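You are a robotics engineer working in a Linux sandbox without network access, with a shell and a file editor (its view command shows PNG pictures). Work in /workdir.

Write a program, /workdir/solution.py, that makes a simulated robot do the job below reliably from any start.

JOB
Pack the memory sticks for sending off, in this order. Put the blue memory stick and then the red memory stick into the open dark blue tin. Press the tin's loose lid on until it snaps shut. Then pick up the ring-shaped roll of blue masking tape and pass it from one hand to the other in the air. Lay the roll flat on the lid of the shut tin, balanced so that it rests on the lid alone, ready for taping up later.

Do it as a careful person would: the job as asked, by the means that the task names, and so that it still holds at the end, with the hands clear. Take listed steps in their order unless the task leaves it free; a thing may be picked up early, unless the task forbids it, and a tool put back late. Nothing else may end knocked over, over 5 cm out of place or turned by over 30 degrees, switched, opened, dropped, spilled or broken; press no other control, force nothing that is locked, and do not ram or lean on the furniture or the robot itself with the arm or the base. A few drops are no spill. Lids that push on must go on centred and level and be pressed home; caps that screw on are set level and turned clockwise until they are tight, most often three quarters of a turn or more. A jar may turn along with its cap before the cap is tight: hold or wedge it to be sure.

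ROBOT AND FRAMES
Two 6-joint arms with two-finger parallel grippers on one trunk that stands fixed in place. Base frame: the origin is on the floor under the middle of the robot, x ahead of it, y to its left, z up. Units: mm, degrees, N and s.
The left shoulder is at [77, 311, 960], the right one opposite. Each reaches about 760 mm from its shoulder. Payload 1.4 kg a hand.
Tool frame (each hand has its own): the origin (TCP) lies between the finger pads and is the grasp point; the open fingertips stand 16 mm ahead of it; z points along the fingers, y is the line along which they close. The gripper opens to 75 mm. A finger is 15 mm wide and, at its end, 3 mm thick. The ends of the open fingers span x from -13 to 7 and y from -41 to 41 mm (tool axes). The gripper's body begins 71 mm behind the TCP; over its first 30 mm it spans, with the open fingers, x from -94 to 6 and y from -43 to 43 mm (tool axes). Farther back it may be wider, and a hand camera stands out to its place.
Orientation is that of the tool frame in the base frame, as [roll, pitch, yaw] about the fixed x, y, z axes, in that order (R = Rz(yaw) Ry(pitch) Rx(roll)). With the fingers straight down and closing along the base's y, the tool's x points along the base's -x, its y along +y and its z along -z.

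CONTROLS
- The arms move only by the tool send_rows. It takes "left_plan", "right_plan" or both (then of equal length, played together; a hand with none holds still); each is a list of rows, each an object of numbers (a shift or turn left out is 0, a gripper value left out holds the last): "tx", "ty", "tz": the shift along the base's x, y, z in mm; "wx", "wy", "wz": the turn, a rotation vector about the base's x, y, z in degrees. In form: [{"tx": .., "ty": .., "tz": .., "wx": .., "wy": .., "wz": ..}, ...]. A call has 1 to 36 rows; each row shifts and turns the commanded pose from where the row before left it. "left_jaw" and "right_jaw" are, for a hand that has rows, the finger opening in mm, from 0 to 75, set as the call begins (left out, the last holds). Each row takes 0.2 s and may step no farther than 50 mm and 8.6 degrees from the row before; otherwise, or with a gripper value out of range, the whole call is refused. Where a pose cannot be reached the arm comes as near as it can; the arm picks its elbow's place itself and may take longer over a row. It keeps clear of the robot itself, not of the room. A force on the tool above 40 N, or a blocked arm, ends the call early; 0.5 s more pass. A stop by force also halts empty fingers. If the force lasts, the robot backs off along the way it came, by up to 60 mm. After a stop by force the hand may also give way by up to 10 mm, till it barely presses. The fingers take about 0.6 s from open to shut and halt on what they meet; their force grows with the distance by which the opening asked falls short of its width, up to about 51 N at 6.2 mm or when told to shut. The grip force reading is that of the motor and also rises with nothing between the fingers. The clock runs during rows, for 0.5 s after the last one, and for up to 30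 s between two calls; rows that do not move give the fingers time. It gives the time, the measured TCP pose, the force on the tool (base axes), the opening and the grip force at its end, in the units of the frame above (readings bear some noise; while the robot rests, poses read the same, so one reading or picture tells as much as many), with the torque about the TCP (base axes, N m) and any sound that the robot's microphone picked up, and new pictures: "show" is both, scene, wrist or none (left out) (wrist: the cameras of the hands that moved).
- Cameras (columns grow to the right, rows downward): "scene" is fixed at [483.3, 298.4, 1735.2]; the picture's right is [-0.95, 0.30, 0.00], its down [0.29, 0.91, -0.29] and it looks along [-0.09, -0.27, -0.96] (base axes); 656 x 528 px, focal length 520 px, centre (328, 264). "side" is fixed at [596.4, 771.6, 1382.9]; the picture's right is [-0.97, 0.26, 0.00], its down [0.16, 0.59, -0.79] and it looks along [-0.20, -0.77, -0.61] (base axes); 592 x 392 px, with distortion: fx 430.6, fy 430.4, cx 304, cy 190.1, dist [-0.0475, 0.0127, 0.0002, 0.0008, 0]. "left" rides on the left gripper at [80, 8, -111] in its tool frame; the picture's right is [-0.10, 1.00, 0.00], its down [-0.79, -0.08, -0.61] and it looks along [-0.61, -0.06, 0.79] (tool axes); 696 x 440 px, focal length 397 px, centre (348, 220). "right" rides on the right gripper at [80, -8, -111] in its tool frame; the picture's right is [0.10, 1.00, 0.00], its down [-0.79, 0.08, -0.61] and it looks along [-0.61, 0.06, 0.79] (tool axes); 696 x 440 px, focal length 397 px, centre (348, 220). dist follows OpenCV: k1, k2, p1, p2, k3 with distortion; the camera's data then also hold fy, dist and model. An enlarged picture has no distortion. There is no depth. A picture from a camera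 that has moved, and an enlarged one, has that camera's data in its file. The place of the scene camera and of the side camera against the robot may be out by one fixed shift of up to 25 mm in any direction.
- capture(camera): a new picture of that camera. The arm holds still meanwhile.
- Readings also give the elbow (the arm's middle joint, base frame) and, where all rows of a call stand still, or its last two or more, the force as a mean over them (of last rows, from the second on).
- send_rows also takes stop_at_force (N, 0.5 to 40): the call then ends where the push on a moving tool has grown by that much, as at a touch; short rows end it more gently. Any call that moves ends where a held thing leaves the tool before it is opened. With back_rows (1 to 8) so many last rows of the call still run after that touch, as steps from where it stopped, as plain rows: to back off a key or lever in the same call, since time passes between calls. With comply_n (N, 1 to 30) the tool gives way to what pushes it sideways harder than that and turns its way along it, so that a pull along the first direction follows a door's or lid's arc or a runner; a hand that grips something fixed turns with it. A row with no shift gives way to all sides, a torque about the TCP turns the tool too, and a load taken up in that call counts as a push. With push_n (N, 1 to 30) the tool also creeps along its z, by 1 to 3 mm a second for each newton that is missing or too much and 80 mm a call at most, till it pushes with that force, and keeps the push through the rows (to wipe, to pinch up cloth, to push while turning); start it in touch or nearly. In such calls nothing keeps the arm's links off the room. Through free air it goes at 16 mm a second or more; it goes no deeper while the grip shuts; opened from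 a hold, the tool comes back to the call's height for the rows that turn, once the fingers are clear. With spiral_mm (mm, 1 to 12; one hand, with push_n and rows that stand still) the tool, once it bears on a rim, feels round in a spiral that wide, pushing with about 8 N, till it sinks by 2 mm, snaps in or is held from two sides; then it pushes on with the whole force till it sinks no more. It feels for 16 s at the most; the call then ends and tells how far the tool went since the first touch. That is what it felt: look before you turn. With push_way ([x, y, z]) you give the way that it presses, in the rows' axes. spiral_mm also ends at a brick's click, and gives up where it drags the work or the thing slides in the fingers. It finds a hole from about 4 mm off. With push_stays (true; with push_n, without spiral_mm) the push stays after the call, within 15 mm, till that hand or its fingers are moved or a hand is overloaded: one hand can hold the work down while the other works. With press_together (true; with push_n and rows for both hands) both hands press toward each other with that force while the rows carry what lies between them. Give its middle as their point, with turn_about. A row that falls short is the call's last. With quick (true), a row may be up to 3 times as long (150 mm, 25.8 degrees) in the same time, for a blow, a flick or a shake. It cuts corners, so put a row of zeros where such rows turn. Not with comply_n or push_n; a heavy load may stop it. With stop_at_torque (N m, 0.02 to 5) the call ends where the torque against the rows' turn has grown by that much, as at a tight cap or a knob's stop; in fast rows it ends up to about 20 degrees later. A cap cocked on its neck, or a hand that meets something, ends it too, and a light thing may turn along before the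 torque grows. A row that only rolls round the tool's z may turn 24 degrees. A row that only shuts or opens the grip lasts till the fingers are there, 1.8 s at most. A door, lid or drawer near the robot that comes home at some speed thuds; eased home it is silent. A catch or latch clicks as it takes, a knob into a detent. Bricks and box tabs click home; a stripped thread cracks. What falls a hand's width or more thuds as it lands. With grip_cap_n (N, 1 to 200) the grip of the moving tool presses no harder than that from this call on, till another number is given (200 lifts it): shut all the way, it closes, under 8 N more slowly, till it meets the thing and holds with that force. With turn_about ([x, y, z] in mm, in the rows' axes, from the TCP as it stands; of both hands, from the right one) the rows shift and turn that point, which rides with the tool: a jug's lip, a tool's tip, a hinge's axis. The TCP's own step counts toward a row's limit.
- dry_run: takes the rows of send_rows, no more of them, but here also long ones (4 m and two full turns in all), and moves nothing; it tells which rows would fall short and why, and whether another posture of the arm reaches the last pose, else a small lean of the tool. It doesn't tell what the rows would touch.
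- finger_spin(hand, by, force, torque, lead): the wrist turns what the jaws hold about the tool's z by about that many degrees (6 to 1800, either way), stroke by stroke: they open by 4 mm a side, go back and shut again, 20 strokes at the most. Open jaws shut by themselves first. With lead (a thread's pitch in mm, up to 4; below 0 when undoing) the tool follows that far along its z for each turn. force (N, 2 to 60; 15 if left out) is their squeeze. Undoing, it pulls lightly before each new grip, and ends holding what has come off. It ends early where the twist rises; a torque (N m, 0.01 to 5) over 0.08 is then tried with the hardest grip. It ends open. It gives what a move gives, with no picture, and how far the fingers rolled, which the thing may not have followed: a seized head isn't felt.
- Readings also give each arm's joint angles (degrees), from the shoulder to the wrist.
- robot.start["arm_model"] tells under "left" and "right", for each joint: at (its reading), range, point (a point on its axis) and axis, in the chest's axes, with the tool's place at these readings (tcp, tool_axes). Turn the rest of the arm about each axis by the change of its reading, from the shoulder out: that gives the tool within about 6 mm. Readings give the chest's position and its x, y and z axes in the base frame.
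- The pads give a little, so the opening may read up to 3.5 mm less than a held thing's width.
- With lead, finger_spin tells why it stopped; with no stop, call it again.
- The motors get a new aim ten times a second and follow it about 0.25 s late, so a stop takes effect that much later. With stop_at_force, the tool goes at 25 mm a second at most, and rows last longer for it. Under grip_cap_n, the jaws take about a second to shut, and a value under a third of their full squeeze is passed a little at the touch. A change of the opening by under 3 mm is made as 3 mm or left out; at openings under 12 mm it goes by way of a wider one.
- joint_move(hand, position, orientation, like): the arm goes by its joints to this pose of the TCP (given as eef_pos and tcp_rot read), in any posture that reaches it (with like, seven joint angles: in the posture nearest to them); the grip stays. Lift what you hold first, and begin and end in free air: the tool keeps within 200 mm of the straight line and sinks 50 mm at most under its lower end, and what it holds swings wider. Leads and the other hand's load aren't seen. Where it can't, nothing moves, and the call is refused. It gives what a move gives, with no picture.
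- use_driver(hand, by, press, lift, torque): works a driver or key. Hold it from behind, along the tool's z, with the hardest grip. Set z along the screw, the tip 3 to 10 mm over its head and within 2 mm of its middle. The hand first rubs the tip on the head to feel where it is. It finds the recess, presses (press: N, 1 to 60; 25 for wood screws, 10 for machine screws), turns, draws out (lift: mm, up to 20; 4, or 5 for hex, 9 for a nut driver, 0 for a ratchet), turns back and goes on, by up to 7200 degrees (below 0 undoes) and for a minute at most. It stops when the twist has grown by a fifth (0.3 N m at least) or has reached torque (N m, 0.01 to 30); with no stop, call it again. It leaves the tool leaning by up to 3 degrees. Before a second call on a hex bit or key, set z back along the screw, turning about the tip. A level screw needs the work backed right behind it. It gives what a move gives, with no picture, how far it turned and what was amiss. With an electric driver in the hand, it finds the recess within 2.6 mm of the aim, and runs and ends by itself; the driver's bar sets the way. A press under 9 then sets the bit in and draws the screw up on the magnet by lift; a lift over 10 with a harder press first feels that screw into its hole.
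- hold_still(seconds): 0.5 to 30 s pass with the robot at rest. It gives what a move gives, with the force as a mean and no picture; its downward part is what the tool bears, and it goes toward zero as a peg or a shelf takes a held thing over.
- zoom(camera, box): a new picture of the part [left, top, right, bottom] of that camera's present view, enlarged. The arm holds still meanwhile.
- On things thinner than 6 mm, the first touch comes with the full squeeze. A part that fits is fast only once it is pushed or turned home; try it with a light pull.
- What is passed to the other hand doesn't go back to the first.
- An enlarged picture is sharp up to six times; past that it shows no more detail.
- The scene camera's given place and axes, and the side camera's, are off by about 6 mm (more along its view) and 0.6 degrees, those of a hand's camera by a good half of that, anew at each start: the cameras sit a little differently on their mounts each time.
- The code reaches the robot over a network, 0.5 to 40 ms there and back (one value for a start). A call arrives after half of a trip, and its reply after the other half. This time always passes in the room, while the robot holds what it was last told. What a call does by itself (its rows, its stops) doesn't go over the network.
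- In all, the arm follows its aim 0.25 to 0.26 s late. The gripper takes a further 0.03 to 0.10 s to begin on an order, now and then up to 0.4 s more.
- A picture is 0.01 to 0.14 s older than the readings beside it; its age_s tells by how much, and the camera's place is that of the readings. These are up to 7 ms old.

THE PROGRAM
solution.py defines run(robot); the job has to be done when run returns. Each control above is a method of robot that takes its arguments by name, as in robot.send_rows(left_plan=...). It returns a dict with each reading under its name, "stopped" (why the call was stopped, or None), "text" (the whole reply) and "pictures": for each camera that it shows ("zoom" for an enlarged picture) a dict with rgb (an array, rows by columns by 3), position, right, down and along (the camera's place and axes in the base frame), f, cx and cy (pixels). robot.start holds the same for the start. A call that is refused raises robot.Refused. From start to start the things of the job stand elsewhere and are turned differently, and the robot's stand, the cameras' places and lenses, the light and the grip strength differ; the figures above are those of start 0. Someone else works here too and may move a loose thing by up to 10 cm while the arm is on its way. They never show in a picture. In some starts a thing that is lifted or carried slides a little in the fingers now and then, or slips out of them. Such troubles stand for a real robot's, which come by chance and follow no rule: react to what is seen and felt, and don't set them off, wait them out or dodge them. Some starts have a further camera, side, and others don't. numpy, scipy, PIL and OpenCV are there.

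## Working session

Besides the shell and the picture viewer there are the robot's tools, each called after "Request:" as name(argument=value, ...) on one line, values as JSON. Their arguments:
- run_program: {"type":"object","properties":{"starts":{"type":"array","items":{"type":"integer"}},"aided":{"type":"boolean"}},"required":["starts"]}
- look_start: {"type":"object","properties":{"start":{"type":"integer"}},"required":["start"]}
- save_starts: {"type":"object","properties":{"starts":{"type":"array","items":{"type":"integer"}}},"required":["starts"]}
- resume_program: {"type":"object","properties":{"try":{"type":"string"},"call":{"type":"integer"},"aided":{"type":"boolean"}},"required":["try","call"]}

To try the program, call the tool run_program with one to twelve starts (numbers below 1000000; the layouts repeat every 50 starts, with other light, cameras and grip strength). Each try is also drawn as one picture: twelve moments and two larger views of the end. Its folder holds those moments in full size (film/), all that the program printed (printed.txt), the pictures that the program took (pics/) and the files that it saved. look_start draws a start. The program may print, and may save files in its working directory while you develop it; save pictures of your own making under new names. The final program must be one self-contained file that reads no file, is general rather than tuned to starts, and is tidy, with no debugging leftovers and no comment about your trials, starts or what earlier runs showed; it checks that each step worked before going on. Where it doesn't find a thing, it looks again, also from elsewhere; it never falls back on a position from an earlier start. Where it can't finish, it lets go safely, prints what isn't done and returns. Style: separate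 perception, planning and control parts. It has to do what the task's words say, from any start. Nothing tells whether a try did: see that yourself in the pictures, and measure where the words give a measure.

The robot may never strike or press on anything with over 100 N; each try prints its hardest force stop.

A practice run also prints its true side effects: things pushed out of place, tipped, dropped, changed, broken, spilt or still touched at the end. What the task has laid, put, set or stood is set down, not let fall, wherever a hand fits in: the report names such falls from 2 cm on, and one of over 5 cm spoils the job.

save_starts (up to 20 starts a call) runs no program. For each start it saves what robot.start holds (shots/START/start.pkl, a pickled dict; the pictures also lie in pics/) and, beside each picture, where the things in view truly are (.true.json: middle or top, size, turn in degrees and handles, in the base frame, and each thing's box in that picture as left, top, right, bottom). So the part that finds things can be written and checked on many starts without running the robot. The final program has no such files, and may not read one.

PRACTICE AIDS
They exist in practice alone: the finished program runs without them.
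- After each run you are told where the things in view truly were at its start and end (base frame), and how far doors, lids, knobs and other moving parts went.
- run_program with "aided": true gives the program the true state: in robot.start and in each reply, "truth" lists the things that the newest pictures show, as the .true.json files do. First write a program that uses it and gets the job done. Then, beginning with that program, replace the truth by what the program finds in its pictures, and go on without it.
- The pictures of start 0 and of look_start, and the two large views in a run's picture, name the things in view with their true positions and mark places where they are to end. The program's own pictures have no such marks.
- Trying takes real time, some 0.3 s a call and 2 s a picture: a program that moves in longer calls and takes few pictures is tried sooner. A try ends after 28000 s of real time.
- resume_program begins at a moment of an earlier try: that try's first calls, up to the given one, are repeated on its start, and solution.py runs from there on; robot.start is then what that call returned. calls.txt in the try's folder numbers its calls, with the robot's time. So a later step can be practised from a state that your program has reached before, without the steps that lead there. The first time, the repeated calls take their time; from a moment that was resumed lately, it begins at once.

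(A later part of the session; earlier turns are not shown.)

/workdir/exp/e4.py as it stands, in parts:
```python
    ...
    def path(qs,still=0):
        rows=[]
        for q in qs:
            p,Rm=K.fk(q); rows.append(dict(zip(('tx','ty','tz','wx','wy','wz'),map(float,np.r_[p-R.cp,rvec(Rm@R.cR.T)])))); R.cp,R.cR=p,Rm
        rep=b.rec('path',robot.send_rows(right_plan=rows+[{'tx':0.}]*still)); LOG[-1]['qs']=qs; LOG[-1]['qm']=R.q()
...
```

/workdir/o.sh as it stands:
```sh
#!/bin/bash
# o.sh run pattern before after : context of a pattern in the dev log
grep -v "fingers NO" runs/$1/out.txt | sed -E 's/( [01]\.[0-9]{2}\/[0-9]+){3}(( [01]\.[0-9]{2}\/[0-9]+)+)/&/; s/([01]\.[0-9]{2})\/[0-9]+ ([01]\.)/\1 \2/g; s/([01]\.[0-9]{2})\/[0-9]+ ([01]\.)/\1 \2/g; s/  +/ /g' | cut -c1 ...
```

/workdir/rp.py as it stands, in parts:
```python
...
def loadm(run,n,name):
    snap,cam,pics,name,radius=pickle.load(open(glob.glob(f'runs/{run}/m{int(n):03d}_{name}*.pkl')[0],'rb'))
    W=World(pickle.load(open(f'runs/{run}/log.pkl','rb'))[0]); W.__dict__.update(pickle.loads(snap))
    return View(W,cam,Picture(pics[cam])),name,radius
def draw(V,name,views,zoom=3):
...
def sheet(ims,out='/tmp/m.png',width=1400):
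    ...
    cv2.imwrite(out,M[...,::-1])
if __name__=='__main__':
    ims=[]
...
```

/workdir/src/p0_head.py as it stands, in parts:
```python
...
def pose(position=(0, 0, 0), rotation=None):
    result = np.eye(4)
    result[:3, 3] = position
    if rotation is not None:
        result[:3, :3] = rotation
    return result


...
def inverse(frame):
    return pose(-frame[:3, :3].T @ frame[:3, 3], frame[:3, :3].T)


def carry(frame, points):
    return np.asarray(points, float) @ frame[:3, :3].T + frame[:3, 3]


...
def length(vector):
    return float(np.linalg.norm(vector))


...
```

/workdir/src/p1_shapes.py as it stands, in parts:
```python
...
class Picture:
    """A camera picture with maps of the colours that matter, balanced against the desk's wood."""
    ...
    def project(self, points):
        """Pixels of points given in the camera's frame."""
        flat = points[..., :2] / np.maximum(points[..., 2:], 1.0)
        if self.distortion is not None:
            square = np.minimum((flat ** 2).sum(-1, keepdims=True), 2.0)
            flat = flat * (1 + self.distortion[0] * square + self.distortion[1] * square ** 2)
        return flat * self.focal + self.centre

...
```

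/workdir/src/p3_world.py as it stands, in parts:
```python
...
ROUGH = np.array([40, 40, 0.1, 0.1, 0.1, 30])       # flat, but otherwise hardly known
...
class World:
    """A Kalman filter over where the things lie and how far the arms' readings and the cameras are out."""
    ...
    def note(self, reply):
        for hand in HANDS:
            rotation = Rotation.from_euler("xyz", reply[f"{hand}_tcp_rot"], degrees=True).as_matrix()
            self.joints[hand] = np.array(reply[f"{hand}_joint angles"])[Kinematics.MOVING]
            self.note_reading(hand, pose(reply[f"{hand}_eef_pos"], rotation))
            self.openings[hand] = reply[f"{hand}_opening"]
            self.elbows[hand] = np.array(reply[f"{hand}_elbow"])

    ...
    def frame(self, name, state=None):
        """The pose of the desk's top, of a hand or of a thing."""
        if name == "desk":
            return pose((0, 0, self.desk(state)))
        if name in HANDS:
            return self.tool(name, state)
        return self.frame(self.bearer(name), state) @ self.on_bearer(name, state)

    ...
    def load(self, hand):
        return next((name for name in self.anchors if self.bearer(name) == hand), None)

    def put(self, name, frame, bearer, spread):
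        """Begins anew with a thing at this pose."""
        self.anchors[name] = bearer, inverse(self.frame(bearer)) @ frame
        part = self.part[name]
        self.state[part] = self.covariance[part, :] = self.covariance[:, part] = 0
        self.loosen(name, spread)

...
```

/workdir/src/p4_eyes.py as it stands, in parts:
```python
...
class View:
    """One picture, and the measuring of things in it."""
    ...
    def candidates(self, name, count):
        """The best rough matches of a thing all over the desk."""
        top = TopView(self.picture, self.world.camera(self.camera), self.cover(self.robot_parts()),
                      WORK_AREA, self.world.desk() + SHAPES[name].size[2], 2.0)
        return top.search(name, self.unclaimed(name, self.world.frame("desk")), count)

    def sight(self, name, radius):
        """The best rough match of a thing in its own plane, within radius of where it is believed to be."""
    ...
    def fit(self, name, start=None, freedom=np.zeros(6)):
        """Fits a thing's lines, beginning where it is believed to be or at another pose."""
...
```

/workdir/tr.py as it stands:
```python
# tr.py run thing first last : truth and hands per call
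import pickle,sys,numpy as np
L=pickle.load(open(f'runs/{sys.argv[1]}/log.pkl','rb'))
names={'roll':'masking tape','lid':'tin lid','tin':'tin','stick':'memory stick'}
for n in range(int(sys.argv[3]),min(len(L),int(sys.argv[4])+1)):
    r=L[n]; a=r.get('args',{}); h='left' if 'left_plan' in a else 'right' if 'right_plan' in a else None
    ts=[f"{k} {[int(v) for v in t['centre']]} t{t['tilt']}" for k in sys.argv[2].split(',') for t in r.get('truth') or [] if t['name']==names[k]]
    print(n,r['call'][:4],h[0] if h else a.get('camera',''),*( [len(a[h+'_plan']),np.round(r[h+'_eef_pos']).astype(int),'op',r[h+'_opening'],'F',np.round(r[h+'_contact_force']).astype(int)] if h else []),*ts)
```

```bash
cd /workdir && ls runs/020_start75/pics | head -12; python3 - <<'E'
import cv2,numpy as np,glob
fs=sorted(glob.glob('runs/020_start75/pics/*.png'))
fs=[f for f in fs if 'zoom' in f][:8]
sc=[f for f in sorted(glob.glob('runs/020_start75/pics/*.png')) if 'scene' in f][1]
ims=[cv2.resize(cv2.imread(f),(328,264)) for f in fs]
M=np.vstack([np.hstack(ims[:4]),np.hstack(ims[4:8])])
cv2.imwrite('/tmp/m.png',np.hstack([cv2.imread(sc),M]))
E
./o.sh 020_start79 "PLAN.*lid" 0 48 | cut -c1-140 | head -50
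```

```text
000_left.json
000_left.png
000_right.json
000_right.png
000_scene.json
000_scene.png
000_side.json
000_side.png
004_scene.json
004_scene.png
005_zoom.json
005_zoom.png
PLAN #155 t=284 right lid -> tin [ 0. 0. 18.] yaw 0.0 tilt 0.0 pitch 10 open 75.0 merit 27 
 157 r lid@desk ok sh1.0 1.00/172 d4.4/0.4 [ 448.8 -131.8 748.8] yaw -1.0 tilt 0.0 ERR [-11.2 -1.8 -0.7] -1
 160 r lid@desk ok sh1.0 1.00/172 d2.1/0.4 [ 448.9 -131.7 748.8] yaw -1.0 tilt 0.0 ERR [-11.1 -1.7 -0.7] -1
 163 r lid@desk ok sh1.0 1.00/172 d1.0/0.1 [ 448.9 -131.7 748.8] yaw -0.9 tilt 0.0 ERR [-11.1 -1.7 -0.7] -1
 down 164 True [ 0.8 0.3 -0.1 -0.1 0. -0.2] F [-3.9, -3.7, 3.6] 
 jaw 165 right 0 -> 59.8 grip 31.9 F [-4.2, -2.1, 2.0]
 167 r lid@right ok sh0.8 1.00/172 d1.9/0.3 [ 1.4 -0.1 16.5] yaw -180.0 tilt 10.1 ERR [-9.9 -2.2 0.4] -1
 169 r lid@right ok sh0.8 1.00/172 d0.0/0.0 [ 1.4 -0.1 16.6] yaw -180.0 tilt 10.1 ERR [-9.1 -0. 2.2] -1
 169 r tin@desk ok sh0.7 1.00/98 d3.0/0.3 [387.8 -66.4 748.9] yaw 3.0 tilt 0.0 ERR [-9.2 -2.4 -0.6] -1
 172 r lid@right ok sh0.8 1.00/172 d0.0/0.0 [ 1.4 -0.1 16.6] yaw -180.0 tilt 10.1 ERR [-11.6 -2.9 -1.2] -1
 172 r tin@desk ok sh0.2 1.00/20 d3.9/0.4 [387.8 -66.5 748.8] yaw 3.1 tilt 0.0 ERR [-9.2 -2.5 -0.7] -1
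 175 r lid@right ok sh0.8 1.00/172 d0.0/0.0 [ 1.4 -0.1 16.6] yaw -180.0 tilt 10.1 ERR [-13.8 -3.9 -2.6] -1
 175 r tin@desk ok sh0.2 0.77 0.86 0.80 0.56 1.00 0.88 0.79/27 d0.4/0.0 [387.8 -66.5 748.8] yaw 3.1 tilt 0.0 ERR [-9.2 -2.5 -0.7] -1
 down 176 True [ 0.5 0.4 2.4 0.2 -0.1 -0.1] F [-3.8, -4.6, 3.1] [ 4. 1. 11.]
 177 r lid@right ok sh0.8 1.00/172 d0.0/0.0 [ 1.4 -0.1 16.6] yaw -180.0 tilt 10.1 ERR [-13.6 -3.9 -3.1] -1
 push 178 6 [385.7 -67.8 779.5] F [1.3, 0.3, 7.2] ([397.0, -64.0, 758.0], 750.0) ([401.0, -63.0, 768.0], 767.0)
 push 179 12 [385.6 -68. 778.5] F [-2.2, -0.9, 13.5] ([397.0, -64.0, 758.0], 750.0) ([401.0, -63.0, 768.0], 767.0)
 push 180 17 [384.7 -67.9 777.1] F [1.3, 0.4, 18.6] ([397.0, -64.0, 758.0], 750.0) ([401.0, -63.0, 768.0], 766.0)
 push 181 21 [384.8 -68.1 775.3] F [0.1, 0.4, 20.9] ([397.0, -64.0, 758.0], 750.0) ([401.0, -63.0, 768.0], 767.0)
 push 182 1 [385.7 -67.3 779. ] F [-1.5, -1.5, 3.8] ([397.0, -64.0, 758.0], 750.0) ([401.0, -63.0, 768.0], 767.0)
 186 r lid@right ok sh0.8 1.00/172 d1.4/0.5 [ 1. -0.1 15.2] yaw -179.8 tilt 10.6 ERR [-13.2 -4.3 -2.4] -1
 186 r tin@desk ok sh0.2 1.00/20 d0.5/0.2 [388.1 -66.3 748.8] yaw 3.3 tilt 0.0 ERR [-8.9 -2.3 -0.7] -1
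 down 187 True [ 1.6 1.2 1.4 0.2 -0.4 0.2] F [-1.6, -2.1, 3.5] [ 3. 0. 12.]
 188 r lid@right ok sh0.8 1.00/172 d0.0/0.0 [ 1. -0.1 15.1] yaw -179.8 tilt 10.6 ERR [-13.6 -3.7 -3. ] -1
 192 r lid@right ok sh0.8 1.00/172 d0.0/0.0 [ 1. -0.1 15.1] yaw -179.8 tilt 10.6 ERR [-12.9 -3.7 -2.6] -1
 192 r tin@desk ok sh0.2 1.00/20 d2.3/0.1 [389.6 -67.1 748.8] yaw 3.3 tilt 0.0 ERR [-9.4 -2.1 -0.7] -1
 down 193 True [ 0.4 1. 2.6 0.2 -0.2 0. ] F [-3.1, -4.0, 1.0] [ 4. 1. 11.]
 194 r lid@right ok sh0.8 1.00/172 d0.0/0.0 [ 1.1 -0.1 15.1] yaw -179.8 tilt 10.6 ERR [-13.8 -4.3 -3.1] -1
 push 195 6 [387.2 -68.5 778.2] F [0.7, -0.1, 5.9] ([399.0, -65.0, 758.0], 750.0) ([403.0, -65.0, 768.0], 767.0)
 push 196 12 [386.7 -68.6 777. ] F [1.8, 0.5, 13.5] ([399.0, -65.0, 758.0], 750.0) ([403.0, -65.0, 768.0], 766.0)
 push 197 17 [386.5 -68.8 775.8] F [1.1, 1.1, 18.9] ([399.0, -65.0, 758.0], 750.0) ([403.0, -65.0, 768.0], 766.0)
 push 198 21 [385.8 -68.4 774.2] F [-1.0, -0.2, 21.7] ([399.0, -65.0, 758.0], 750.0) ([403.0, -65.0, 768.0], 766.0)
 push 199 1 [387.6 -68.1 778.1] F [0.3, -0.6, 3.5] ([399.0, -65.0, 758.0], 750.0) ([403.0, -65.0, 768.0], 767.0)
 203 r lid@right ok sh0.8 1.00/172 d0.9/0.4 [ 0.9 -0.1 14.2] yaw -179.9 tilt 10.9 ERR [-13.8 -3.4 -2.2] -1
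 203 r tin@desk ok sh0.2 1.00/20 d0.5/0.4 [389.4 -67.4 748.8] yaw 3.7 tilt 0.0 ERR [-8.6 -1.4 -0.7] -0
 down 204 True [ 1.5 2.3 0.3 0.5 -0.3 0.3] F [-0.2, -1.6, 3.1] [ 4. -1. 13.]
 205 r lid@right ok sh0.8 1.00/172 d0.0/0.0 [ 0.9 -0.1 14.2] yaw -179.9 tilt 10.9 ERR [-14.5 -3. -2.7] -1
 209 r lid@right ok sh0.8 1.00/172 d0.0/0.0 [ 0.9 -0.1 14.2] yaw -179.9 tilt 10.9 ERR [-13.4 -3.9 -2.2] -1
 209 r tin@desk ok sh0.2 1.00/21 d0.8/0.1 [389.8 -68. 748.8] yaw 3.7 tilt 0.0 ERR [-8.2 -2. -0.7] -0
 down 210 True [-0.9 0.6 1.8 0.3 -0.2 -0.1] F [-3.8, -4.3, 1.7] [ 5. 1. 11.]
 211 r lid@right ok sh0.8 1.00/172 d0.0/0.0 [ 0.9 -0.1 14.2] yaw -179.9 tilt 10.9 ERR [-13.5 -3.7 -2.9] -1
 push 212 6 [388.5 -69.4 777.2] F [0.7, 0.5, 7.2] ([398.0, -66.0, 758.0], 750.0) ([404.0, -65.0, 768.0], 767.0)
 push 213 12 [388.3 -70.1 776.2] F [-1.2, -1.0, 13.2] ([398.0, -66.0, 758.0], 750.0) ([404.0, -65.0, 768.0], 767.0)
 push 214 17 [387.9 -70.5 774.9] F [-0.8, -0.8, 17.9] ([398.0, -66.0, 758.0], 750.0) ([404.0, -65.0, 768.0], 766.0)
 push 215 21 [387.4 -70.3 774.1] F [0.8, 0.8, 22.1] ([398.0, -66.0, 758.0], 750.0) ([404.0, -65.0, 768.0], 766.0)
 push 216 1 [389.3 -69.6 777.9] F [0.2, 0.0, 4.7] ([399.0, -66.0, 758.0], 750.0) ([404.0, -65.0, 768.0], 767.0)
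 220 r lid@right ok sh0.8 1.00/172 d0.1/0.4 [ 0.9 -0.1 14.1] yaw -179.9 tilt 11.3 ERR [-13.4 -3.2 -2.5] -1
 220 r tin@desk ok sh0.2 1.00/21 d0.7/0.5 [389.9 -68.5 748.8] yaw 4.2 tilt 0.0 ERR [-8.1 -1.5 -0.7] -1
 down 221 True [ 2.1 2. 0.6 0.1 -0.2 0.1] F [-3.3, -4.0, 3.8] [ 4. -2. 12.]
--
```

View /tmp/m.png

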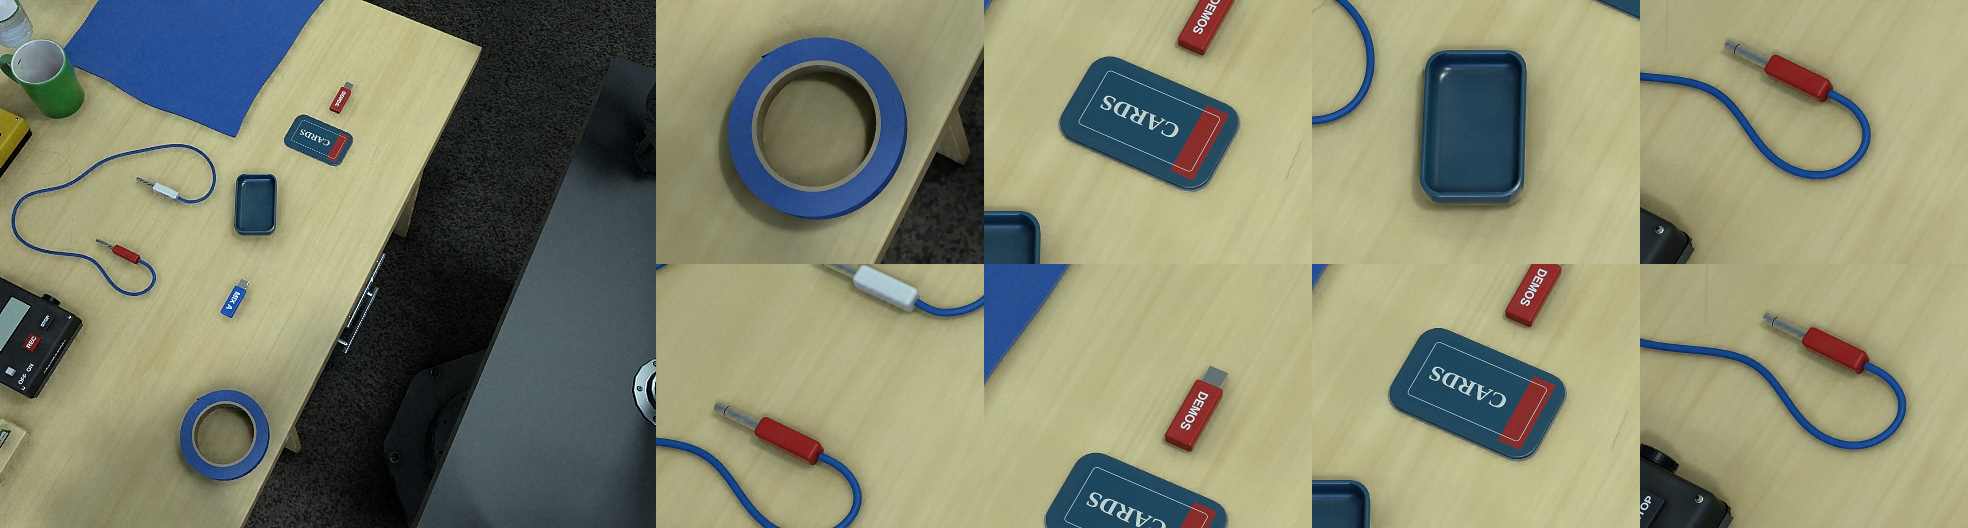

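```bash
cd /workdir && python3 rp.py 020_start79 169:tin 172:tin 186:tin 020_start54/$(ls runs/020_start54/m*_tin.pkl | grep -v shut | tail -1 | sed 's/.*m\([0-9]*\)_tin.*/\1/'):tin; python3 tr.py 020_start79 tin,lid 168 176; cat runs/020_start75/pics/007_zoom.json | head -c 600
```

```text
169:tin tin plain 1.0 98 surprise 1.9 1.5 [-0.5  2.7  1.4  0.3 -0.2 -0.1] sd [2.3 2.3 2.  0.5 0.5 0.5]
   sight 0.64 [-2.6  1.9  0.   0.   0.  -0.8] 1.0 98 surprise 1.7 1.3
   -> True [387.8 -66.4   0. ] 3 0.0
172:tin tin plain 1.0 20 surprise 2.3 0.4 [ 3.3  1.4  1.4  0.2 -0.3  0. ] sd [1.6 1.7 1.6 0.4 0.4 0.5]
   sight 0.16 [ -2.6  -8.1  -0.    0.    0.  -22.2] 0.42 5 surprise 4.1 0.2
   -> True [387.8 -66.5   0.1] 3 0.0
186:tin tin plain 1.0 20 surprise 0.5 0.4 [ 0.4  0.3  0.1  0.  -0.   0.2] sd [2.4 1.9 2.2 0.5 1.9 1.7]
   sight 0.2 [ -6.6  -8.4  -0.    0.    0.  -18.4] 0.0 0 surprise 0.0 0.0
   -> True [388.1 -66.3   0.1] 3 0.0
076:tin tin plain 1.0 23 surprise 1.3 1.3 [-0.9  0.8 -0.9  0.1  0.  -0.1] sd [2.4 1.8 2.4 0.5 2.1 1.5]
   sight 0.15 [  3.9   7.3   0.   -0.    0.  -27.9] 0.2 9 surprise 24.3 2.3
   -> True [472.9 -31.3   0. ] 76 0.0
168 send r 11 [341  29 812] op 59.8 F [ 4  4 -2] tin [397, -64, 758] t0 lid [346, 15, 791] t1
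169 capt right tin [397, -64, 758] t0 lid [346, 15, 791] t1
170 send r 7 [392 -61 815] op 59.8 F [ 4  3 -1] tin [397, -64, 758] t0 lid [394, -71, 795] t0
171 send r 4 [393 -58 802] op 59.8 F [-1 -2  1] tin [397, -64, 758] t0 lid [397, -69, 783] t0
172 capt right tin [397, -64, 758] t0 lid [397, -69, 783] t0
173 send r 3 [395 -62 816] op 59.8 F [ 0  1 -3] tin [397, -64, 758] t0 lid [396, -72, 796] t0
174 send r 4 [397 -55 804] op 59.8 F [-2 -2  1] tin [397, -64, 758] t0 lid [400, -67, 785] t1
175 capt right tin [397, -64, 758] t0 lid [400, -67, 785] t1
176 send r 8 [398 -51 788] op 59.8 F [-4 -5  3] tin [397, -64, 758] t0 lid [401, -63, 769] t0
{"position": [230.5, 326.3, 1713.5], "right": [-0.8963, -0.4434, 0.0], "down": [-0.4129, 0.8346, -0.3648], "along": [0.1617, -0.327, -0.9311], "f": 3632.2, "cx": 686.0, "cy": 551.9, "age_s": 0.041}
```

View /tmp/m.png

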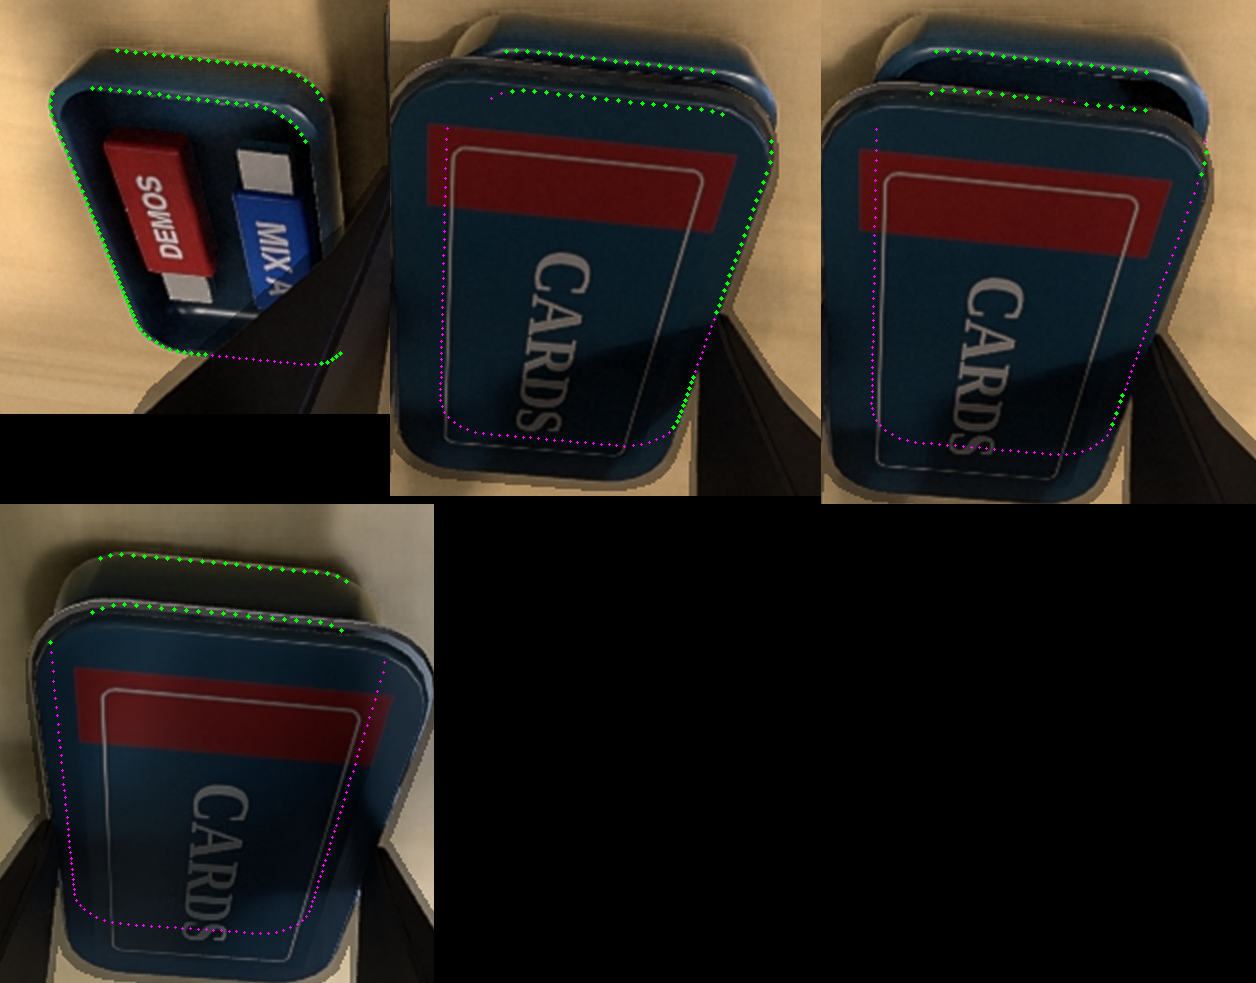

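```bash
cd /workdir && cat > t34.py <<'E'
# replay the zoomed matches of the first scene search: t34.py run name
from rp import *
import json,os
def pic(f):
    d=json.load(open(f.replace('.png','.json'))); d['rgb']=cv2.imread(f)[...,::-1]; return d
def scene_case(run,name,verbose=True):
    L=pickle.load(open(f'runs/{run}/log.pkl','rb')); W=World(L[0])
    n=next(i for i,r in enumerate(L) if r['call']=='capture'); W.note(L[n-1])
    S=View(W,'scene',Picture(pic(f'runs/{run}/pics/{n+1:03d}_scene.png')))
    tn={'tin':'tin','lid':'tin lid','roll':'masking tape'}[name]
    T=[t for t in L[n]['truth'] if t['name']==tn][0]
    cands=S.candidates(name,4); rank=[i for i,c in enumerate(cands) if length(c.frame[:2,3]-T['centre'][:2])<40]
    if not rank: print(run,name,'no candidate'); return
    c=cands[rank[0]]; best=None
    for f in sorted(glob.glob(f'runs/{run}/pics/*_zoom.png'))[:22]:
        P=Picture(pic(f),S.picture.wood)
        if length(P.pose[:3,3]-S.picture.pose[:3,3])>1: continue
        d=length(P.project(carry(inverse(P.pose),c.frame[:3,3]))-(P.width/2,P.height/2))
        if best is None or d<best[0]: best=d,P
    V=View(W,'scene',best[1]); W.put(name,c.frame,'desk',ROUGH); s=V.sight(name,12); f=V.fit(name,s.frame)
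    print(run,name,'rank',rank[0],[round(c.score,2) for c in cands],'sight %.2f support %.2f quality %.2f'%(s.score,f.support,f.support+s.score/2))
    return draw(V,name,[(f.view,(0,255,0))],1)
if __name__=='__main__':
    ims=[scene_case(os.path.basename(r),sys.argv[2]) for r in sorted(glob.glob('runs/'+sys.argv[1]))if os.path.exists(r+'/log.pkl')]
    sheet([i for i in ims if i is not None])
E
python3 t34.py '020*' lid;  python3 t34.py '020*' tin
```

```text
020_start51 lid rank 0 [0.93, 0.39, 0.32, 0.31] sight 0.97 support 1.00 quality 1.49
020_start54 lid rank 0 [0.82, 0.4, 0.33, 0.32] sight 0.91 support 1.00 quality 1.46
020_start55 lid rank 0 [0.86, 0.32, 0.22, 0.19] sight 0.86 support 1.00 quality 1.43
020_start57 lid rank 0 [0.95, 0.41, 0.2, 0.16] sight 0.93 support 1.00 quality 1.46
020_start60 lid rank 0 [0.92, 0.38, 0.3, 0.28] sight 0.94 support 1.00 quality 1.47
020_start62 lid rank 0 [0.9, 0.37, 0.2, 0.19] sight 0.93 support 1.00 quality 1.47
020_start51 tin rank 1 [0.9, 0.89, 0.38, 0.34] sight 0.99 support 1.00 quality 1.50
020_start54 tin rank 0 [0.9, 0.85, 0.45, 0.44] sight 0.98 support 1.00 quality 1.49
020_start55 tin rank 0 [0.83, 0.82, 0.43, 0.38] sight 0.88 support 0.92 quality 1.36
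020_start57 tin rank 0 [0.93, 0.92, 0.43, 0.34] sight 0.99 support 1.00 quality 1.49
020_start60 tin rank 0 [0.87, 0.86, 0.49, 0.42] sight 0.97 support 1.00 quality 1.49
020_start62 tin rank 0 [0.88, 0.86, 0.44, 0.41] sight 0.99 support 0.97 quality 1.47Traceback (most recent call last):
  File "/workdir/t34.py", line 24, in <module>
    ims=[scene_case(os.path.basename(r),sys.argv[2]) for r in sorted(glob.glob('runs/'+sys.argv[1]))if os.path.exists(r+'/log.pkl')]
         ~~~~~~~~~~^^^^^^^^^^^^^^^^^^^^^^^^^^^^^^^^^
  File "/workdir/t34.py", line 9, in scene_case
    S=View(W,'scene',Picture(pic(f'runs/{run}/pics/{n+1:03d}_scene.png')))
                             ~~~^^^^^^^^^^^^^^^^^^^^^^^^^^^^^^^^^^^^^^^^
  File "/workdir/t34.py", line 5, in pic
    d=json.load(open(f.replace('.png','.json'))); d['rgb']=cv2.imread(f)[...,::-1]; return d
                ~~~~^^^^^^^^^^^^^^^^^^^^^^^^^^^
FileNotFoundError: [Errno 2] No such file or directory: 'runs/020_start67/pics/003_scene.json'
Traceback (most recent call last):
  File "/workdir/t34.py", line 24, in <module>
    ims=[scene_case(os.path.basename(r),sys.argv[2]) for r in sorted(glob.glob('runs/'+sys.argv[1]))if os.path.exists(r+'/log.pkl')]
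         ~~~~~~~~~~^^^^^^^^^^^^^^^^^^^^^^^^^^^^^^^^^
  File "/workdir/t34.py", line 9, in scene_case
    S=View(W,'scene',Picture(pic(f'runs/{run}/pics/{n+1:03d}_scene.png')))
                             ~~~^^^^^^^^^^^^^^^^^^^^^^^^^^^^^^^^^^^^^^^^
  File "/workdir/t34.py", line 5, in pic
    d=json.load(open(f.replace('.png','.json'))); d['rgb']=cv2.imread(f)[...,::-1]; return d
                ~~~~^^^^^^^^^^^^^^^^^^^^^^^^^^^
FileNotFoundError: [Errno 2] No such file or directory: 'runs/020_start67/pics/003_scene.json'
```

View /tmp/m.png

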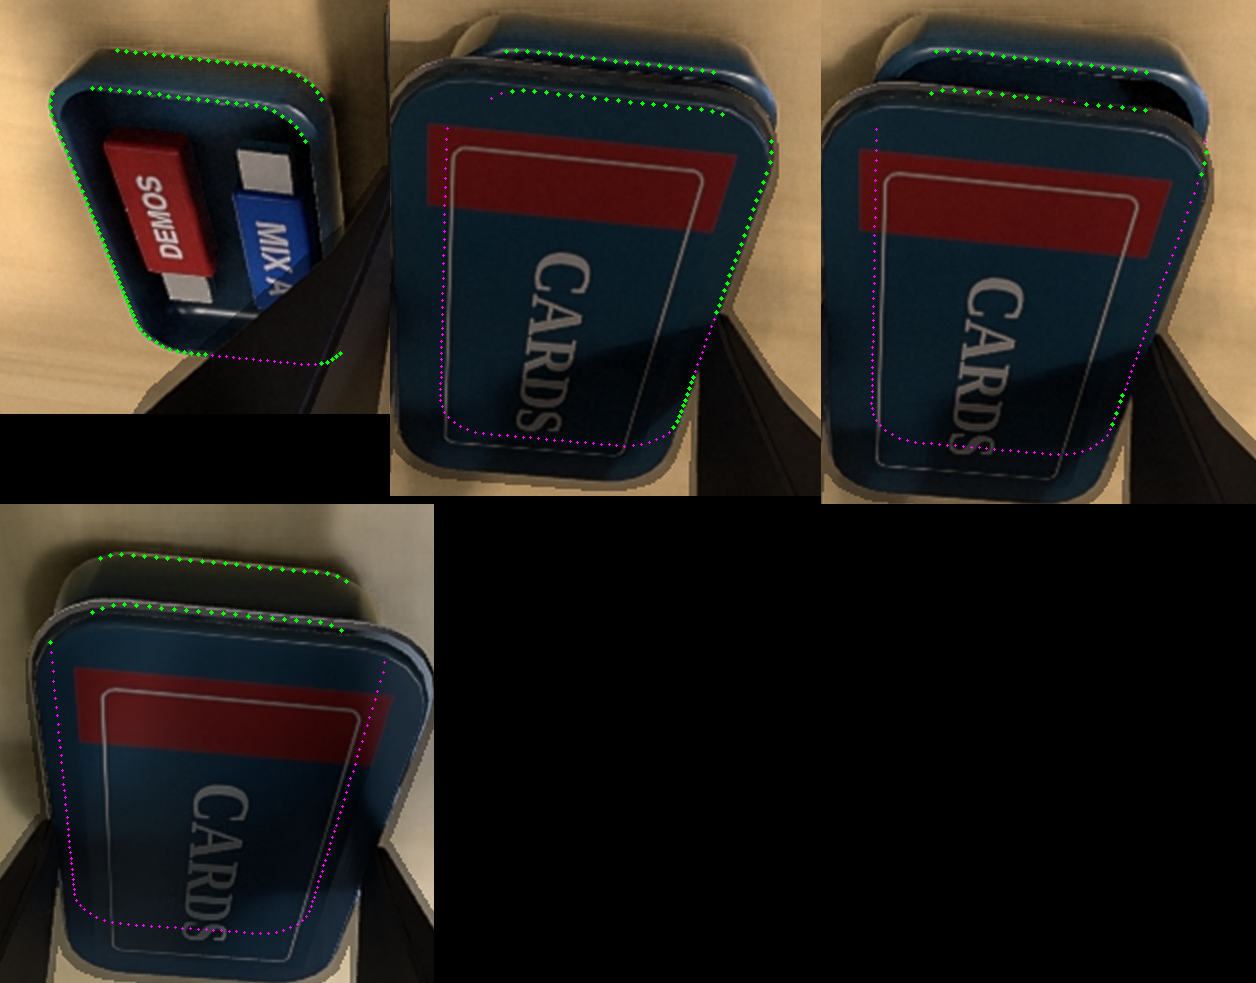

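```bash
cd /workdir && sed -i "s|pic(f'runs/{run}/pics/{n+1:03d}_scene.png')|pic(sorted(glob.glob(f'runs/{run}/pics/*_scene.png'))[1])|" t34.py && python3 t34.py '020_start[67]*' lid;  python3 t34.py '020_start[67]*' tin; grep -h "find" runs/020_start67/out.txt runs/020_start68/out.txt | head -20; ls runs/020_start67/pics | head -12 | tr '\n' ' '
```

```text
020_start60 lid rank 0 [0.92, 0.38, 0.3, 0.28] sight 0.94 support 1.00 quality 1.47
020_start62 lid rank 0 [0.9, 0.37, 0.2, 0.19] sight 0.93 support 1.00 quality 1.47
020_start67 lid rank 0 [0.88, 0.39, 0.29, 0.26] sight 0.95 support 1.00 quality 1.47
020_start68 lid rank 0 [0.43, 0.39, 0.33, 0.32] sight 0.44 support 0.64 quality 0.86
020_start74 lid rank 0 [0.81, 0.38, 0.2, 0.17] sight 0.92 support 1.00 quality 1.46
020_start75 lid rank 3 [0.4, 0.39, 0.35, 0.33] sight 0.42 support 1.00 quality 1.21
020_start77 lid rank 0 [0.83, 0.37, 0.2, 0.18] sight 0.93 support 1.00 quality 1.47
020_start79 lid rank 0 [0.87, 0.33, 0.2, 0.18] sight 0.87 support 1.00 quality 1.44
020_start60 tin rank 0 [0.87, 0.86, 0.49, 0.42] sight 0.97 support 1.00 quality 1.49
020_start62 tin rank 0 [0.88, 0.86, 0.44, 0.41] sight 0.99 support 0.97 quality 1.47
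020_start67 tin rank 0 [0.9, 0.85, 0.44, 0.42] sight 0.99 support 0.89 quality 1.39
020_start68 tin rank 0 [0.9, 0.79, 0.44, 0.39] sight 0.97 support 1.00 quality 1.48
020_start74 tin rank 0 [0.87, 0.8, 0.4, 0.37] sight 0.98 support 0.99 quality 1.48
020_start75 tin rank 1 [0.49, 0.48, 0.34, 0.23] sight 0.56 support 0.65 quality 0.93
020_start77 tin rank 0 [0.85, 0.77, 0.4, 0.39] sight 0.98 support 0.99 quality 1.48
020_start79 tin rank 0 [0.86, 0.81, 0.42, 0.38] sight 0.90 support 0.93 quality 1.38
  find 3 scene roll [621.3 352.3 749. ] yaw -1.2 tilt 0.0 desk
  find 4 scene tin [612.9 -55.5 749.2] yaw 70.5 tilt 0.0 desk
  find 5 scene lid [ 567.2 -159.1  749.4] yaw -0.0 tilt 0.0 desk
  find 6 scene blue stick [557.5 117.4 749.3] yaw 90.3 tilt 0.0 desk
  find 7 scene red stick [ 567.9 -240.5  749.3] yaw 90.0 tilt 0.0 desk
  find 4 scene roll [548.5 339.5 749. ] yaw 3.1 tilt 0.0 desk
  find 5 scene tin [542.6  57.1 749. ] yaw 162.0 tilt 0.0 desk
  find 8 scene lid NO None
  find 9 scene blue stick [530.3 148.  748.9] yaw 89.9 tilt 0.0 desk
  find 10 scene red stick [ 540.  -212.7  748.9] yaw 89.9 tilt 0.0 desk
  find 82 scene lid NO None
  find 84 side lid [ 551.9 -139.8  748.1] yaw 0.2 tilt 0.0 desk
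000_left.json 000_left.png 000_right.json 000_right.png 000_scene.json 000_scene.png 000_side.json 000_side.png 002_scene.json 002_scene.png 003_zoom.json 003_zoom.png 
```

```bash
cd /workdir && cat > t35.py <<'E'
from t34 import *
rows=[]
for run,k in (('020_start68','007'),('020_start75','007')):
    S=Picture(pic(sorted(glob.glob(f'runs/{run}/pics/*_scene.png'))[1])); print(run,'wood',S.wood)
    P=Picture(pic(f'runs/{run}/pics/{k}_zoom.png'),S.wood); print('  zoom wood',P.wood)
    for Q in (S,P):
        rows.append(np.hstack([cv2.resize(Q.rgb,(328,264))]+[cv2.resize(np.dstack([Q.maps[m]*255]*3),(328,264)) for m in ('wood','red','dark')]))
cv2.imwrite('/tmp/m.png',np.vstack(rows)[...,::-1])
E
python3 t35.py
```

```text
020_start68 wood [227.5 195.2 147.5]
  zoom wood [240.4 208.9 160.9]
020_start75 wood [210. 175. 115.]
  zoom wood [210. 175. 115.][ WARN:0@0.392] global loadsave.cpp:1063 imwrite_ Unsupported depth image for selected encoder is fallbacked to CV_8U.
```

View /tmp/m.png

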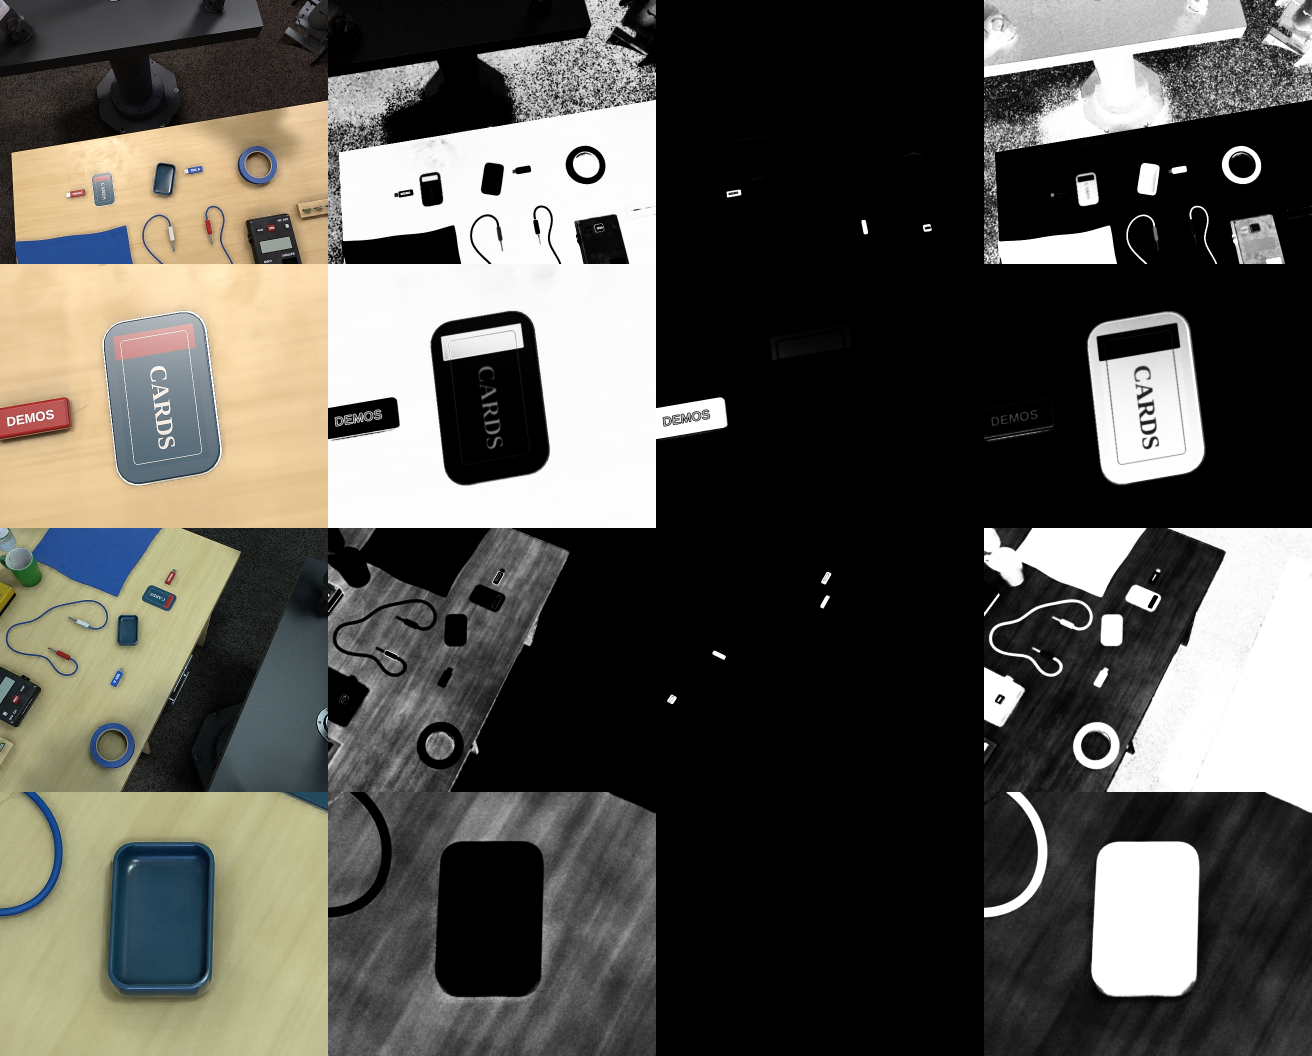

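Request:
save_starts(starts=[100,101,102,103,104,105,106,107,108,109,110,111,112,113,114,115,116,117,118,119])

```text
shots/100: start.pkl, pics/000_scene.true.json, pics/000_right.true.json, pics/000_left.true.json, pics/000_side.true.json
shots/101: start.pkl, pics/000_scene.true.json, pics/000_right.true.json, pics/000_left.true.json, pics/000_side.true.json
shots/102: start.pkl, pics/000_scene.true.json, pics/000_right.true.json, pics/000_left.true.json, pics/000_side.true.json
shots/103: start.pkl, pics/000_scene.true.json, pics/000_right.true.json, pics/000_left.true.json, pics/000_side.true.json
shots/104: start.pkl, pics/000_scene.true.json, pics/000_right.true.json, pics/000_left.true.json, pics/000_side.true.json
shots/105: start.pkl, pics/000_scene.true.json, pics/000_right.true.json, pics/000_left.true.json, pics/000_side.true.json
shots/106: start.pkl, pics/000_scene.true.json, pics/000_right.true.json, pics/000_left.true.json, pics/000_side.true.json
shots/107: start.pkl, pics/000_scene.true.json, pics/000_right.true.json, pics/000_left.true.json, pics/000_side.true.json
shots/108: start.pkl, pics/000_scene.true.json, pics/000_right.true.json, pics/000_left.true.json, pics/000_side.true.json
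shots/109: start.pkl, pics/000_scene.true.json, pics/000_right.true.json, pics/000_left.true.json, pics/000_side.true.json
shots/110: start.pkl, pics/000_scene.true.json, pics/000_right.true.json, pics/000_left.true.json, pics/000_side.true.json
shots/111: start.pkl, pics/000_scene.true.json, pics/000_right.true.json, pics/000_left.true.json, pics/000_side.true.json
shots/112: start.pkl, pics/000_scene.true.json, pics/000_right.true.json, pics/000_left.true.json, pics/000_side.true.json
shots/113: start.pkl, pics/000_scene.true.json, pics/000_right.true.json, pics/000_left.true.json, pics/000_side.true.json
shots/114: start.pkl, pics/000_scene.true.json, pics/000_right.true.json, pics/000_left.true.json, pics/000_side.true.json
shots/115: start.pkl, pics/000_scene.true.json, pics/000_right.true.json, pics/000_left.true.json, pics/000_side.true.json
shots/116: start.pkl, pics/000_scene.true.json, pics/000_right.true.json, pics/000_left.true.json, pics/000_side.true.json
shots/117: start.pkl, pics/000_scene.true.json, pics/000_right.true.json, pics/000_left.true.json, pics/000_side.true.json
shots/118: start.pkl, pics/000_scene.true.json, pics/000_right.true.json, pics/000_left.true.json, pics/000_side.true.json
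shots/119: start.pkl, pics/000_scene.true.json, pics/000_right.true.json, pics/000_left.true.json, pics/000_side.true.json
```

Request:
save_starts(starts=[120,121,122,123,124,125,126,127,128,129,150,151,152,153,154,155,156,157,158,159])

```text
shots/120: start.pkl, pics/000_scene.true.json, pics/000_right.true.json, pics/000_left.true.json, pics/000_side.true.json
shots/121: start.pkl, pics/000_scene.true.json, pics/000_right.true.json, pics/000_left.true.json, pics/000_side.true.json
shots/122: start.pkl, pics/000_scene.true.json, pics/000_right.true.json, pics/000_left.true.json, pics/000_side.true.json
shots/123: start.pkl, pics/000_scene.true.json, pics/000_right.true.json, pics/000_left.true.json, pics/000_side.true.json
shots/124: start.pkl, pics/000_scene.true.json, pics/000_right.true.json, pics/000_left.true.json, pics/000_side.true.json
shots/125: start.pkl, pics/000_scene.true.json, pics/000_right.true.json, pics/000_left.true.json, pics/000_side.true.json
shots/126: start.pkl, pics/000_scene.true.json, pics/000_right.true.json, pics/000_left.true.json, pics/000_side.true.json
shots/127: start.pkl, pics/000_scene.true.json, pics/000_right.true.json, pics/000_left.true.json, pics/000_side.true.json
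shots/128: start.pkl, pics/000_scene.true.json, pics/000_right.true.json, pics/000_left.true.json, pics/000_side.true.json
shots/129: start.pkl, pics/000_scene.true.json, pics/000_right.true.json, pics/000_left.true.json, pics/000_side.true.json
shots/150: start.pkl, pics/000_scene.true.json, pics/000_right.true.json, pics/000_left.true.json, pics/000_side.true.json
shots/151: start.pkl, pics/000_scene.true.json, pics/000_right.true.json, pics/000_left.true.json, pics/000_side.true.json
shots/152: start.pkl, pics/000_scene.true.json, pics/000_right.true.json, pics/000_left.true.json, pics/000_side.true.json
shots/153: start.pkl, pics/000_scene.true.json, pics/000_right.true.json, pics/000_left.true.json, pics/000_side.true.json
shots/154: start.pkl, pics/000_scene.true.json, pics/000_right.true.json, pics/000_left.true.json, pics/000_side.true.json
shots/155: start.pkl, pics/000_scene.true.json, pics/000_right.true.json, pics/000_left.true.json, pics/000_side.true.json
shots/156: start.pkl, pics/000_scene.true.json, pics/000_right.true.json, pics/000_left.true.json, pics/000_side.true.json
shots/157: start.pkl, pics/000_scene.true.json, pics/000_right.true.json, pics/000_left.true.json, pics/000_side.true.json
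shots/158: start.pkl, pics/000_scene.true.json, pics/000_right.true.json, pics/000_left.true.json, pics/000_side.true.json
shots/159: start.pkl, pics/000_scene.true.json, pics/000_right.true.json, pics/000_left.true.json, pics/000_side.true.json
```

Request:
save_starts(starts=[160,161,162,163,164,165,166,167,168,169,170,171,172,173,174,175,176,177,68,75])

```text
shots/160: start.pkl, pics/000_scene.true.json, pics/000_right.true.json, pics/000_left.true.json, pics/000_side.true.json
shots/161: start.pkl, pics/000_scene.true.json, pics/000_right.true.json, pics/000_left.true.json, pics/000_side.true.json
shots/162: start.pkl, pics/000_scene.true.json, pics/000_right.true.json, pics/000_left.true.json, pics/000_side.true.json
shots/163: start.pkl, pics/000_scene.true.json, pics/000_right.true.json, pics/000_left.true.json, pics/000_side.true.json
shots/164: start.pkl, pics/000_scene.true.json, pics/000_right.true.json, pics/000_left.true.json, pics/000_side.true.json
shots/165: start.pkl, pics/000_scene.true.json, pics/000_right.true.json, pics/000_left.true.json, pics/000_side.true.json
shots/166: start.pkl, pics/000_scene.true.json, pics/000_right.true.json, pics/000_left.true.json, pics/000_side.true.json
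shots/167: start.pkl, pics/000_scene.true.json, pics/000_right.true.json, pics/000_left.true.json, pics/000_side.true.json
shots/168: start.pkl, pics/000_scene.true.json, pics/000_right.true.json, pics/000_left.true.json, pics/000_side.true.json
shots/169: start.pkl, pics/000_scene.true.json, pics/000_right.true.json, pics/000_left.true.json, pics/000_side.true.json
shots/170: start.pkl, pics/000_scene.true.json, pics/000_right.true.json, pics/000_left.true.json, pics/000_side.true.json
shots/171: start.pkl, pics/000_scene.true.json, pics/000_right.true.json, pics/000_left.true.json, pics/000_side.true.json
shots/172: start.pkl, pics/000_scene.true.json, pics/000_right.true.json, pics/000_left.true.json, pics/000_side.true.json
shots/173: start.pkl, pics/000_scene.true.json, pics/000_right.true.json, pics/000_left.true.json, pics/000_side.true.json
shots/174: start.pkl, pics/000_scene.true.json, pics/000_right.true.json, pics/000_left.true.json, pics/000_side.true.json
shots/175: start.pkl, pics/000_scene.true.json, pics/000_right.true.json, pics/000_left.true.json, pics/000_side.true.json
shots/176: start.pkl, pics/000_scene.true.json, pics/000_right.true.json, pics/000_left.true.json, pics/000_side.true.json
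shots/177: start.pkl, pics/000_scene.true.json, pics/000_right.true.json, pics/000_left.true.json, pics/000_side.true.json
shots/68: start.pkl, pics/000_scene.true.json, pics/000_right.true.json, pics/000_left.true.json, pics/000_side.true.json
shots/75: start.pkl, pics/000_scene.true.json, pics/000_right.true.json, pics/000_left.true.json, pics/000_side.true.json
```

```bash
cd /workdir && cat t23.py
```

```text
import sys
exec(open('t17.py').read().split("if __name__")[0])
for i in range(30):
    s,W,T=load(i)
    for n in list(W.anchors): W.forget(n)
    out=[]
    for cam in W.fixed_cameras[:1]:
        V=View(W,cam,Picture(s['pictures'][cam]))
        for n in ('roll','tin','lid',*STICKS):
            c=V.candidates(n,4); k=[j for j,x in enumerate(c) if length((x.frame-T[n])[:2,3])<35]
            out.append(f"{n[:3]} {k[0] if k else '-'} {c[k[0]].score if k else 0:.2f}/{max(x.score for j,x in enumerate(c) if j not in k):.2f}")
            if k: W.put(n,c[k[0]].frame,'desk',ROUGH)
    print(i,' | '.join(out))
```

```bash
cd /workdir && cat > t36.py <<'E'
exec(open('t17.py').read().split("if __name__")[0])
import os
np.set_printoptions(precision=2)
S=sorted(int(d) for d in os.listdir('shots') if d.isdigit())
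R={}
for i in S:
    s=pickle.load(open(f'shots/{i}/start.pkl','rb'))
    if 'side' not in s['pictures']: print(i,'no side')
    for cam,d in s['pictures'].items():
        sm=cv2.GaussianBlur(np.asarray(d['rgb'],np.float32),(0,0),0.8)+4; r,g,b=cv2.split(sm)
        m=(r>0.85*g)&(r<1.7*g)&(g>1.08*b)&(g<2.6*b)&(r>70)
        w=np.median(sm[m],0); R.setdefault('fixed' if cam in('scene','side') else 'hand',[]).append([i,m.mean(),w[0],w[0]/w[1],w[1]/w[2]])
for k,v in R.items():
    a=np.array(v); print(k,len(a)); 
    for j,n in enumerate(('share','r','r/g','g/b'),1): o=np.argsort(a[:,j]); print('  ',n,np.percentile(a[:,j],[0,1,5,50,95,99,100]),a[o[:3],0],a[o[-3:],0])
E
python3 t36.py
```

```text
fixed 180
   share [0.23 0.25 0.28 0.36 0.49 0.55 0.56] [  3. 103.  16.] [126. 109.  17.]
   r [148.36 154.08 161.74 197.04 230.67 242.37 257.62] [ 11.  28. 170.] [154. 159.  18.]
   r/g [1.01 1.06 1.1  1.17 1.23 1.25 1.29] [ 75. 127. 113.] [120. 154.  13.]
   g/b [1.21 1.25 1.28 1.37 1.44 1.48 1.52] [113. 129. 100.] [ 11. 121. 109.]
hand 180
   share [0.34 0.36 0.39 0.5  0.6  0.63 0.68] [  1. 118. 154.] [ 19. 125. 170.]
   r [121.35 147.05 162.61 193.95 226.47 233.4  249.09] [114. 112.   7.] [  0.   7. 124.]
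   r/g [1.09 1.1  1.12 1.18 1.23 1.27 1.28] [105.  26. 161.] [ 25. 104.   8.]
   g/b [1.3  1.31 1.32 1.41 1.48 1.5  1.51] [100. 162. 161.] [157. 125. 109.]
```

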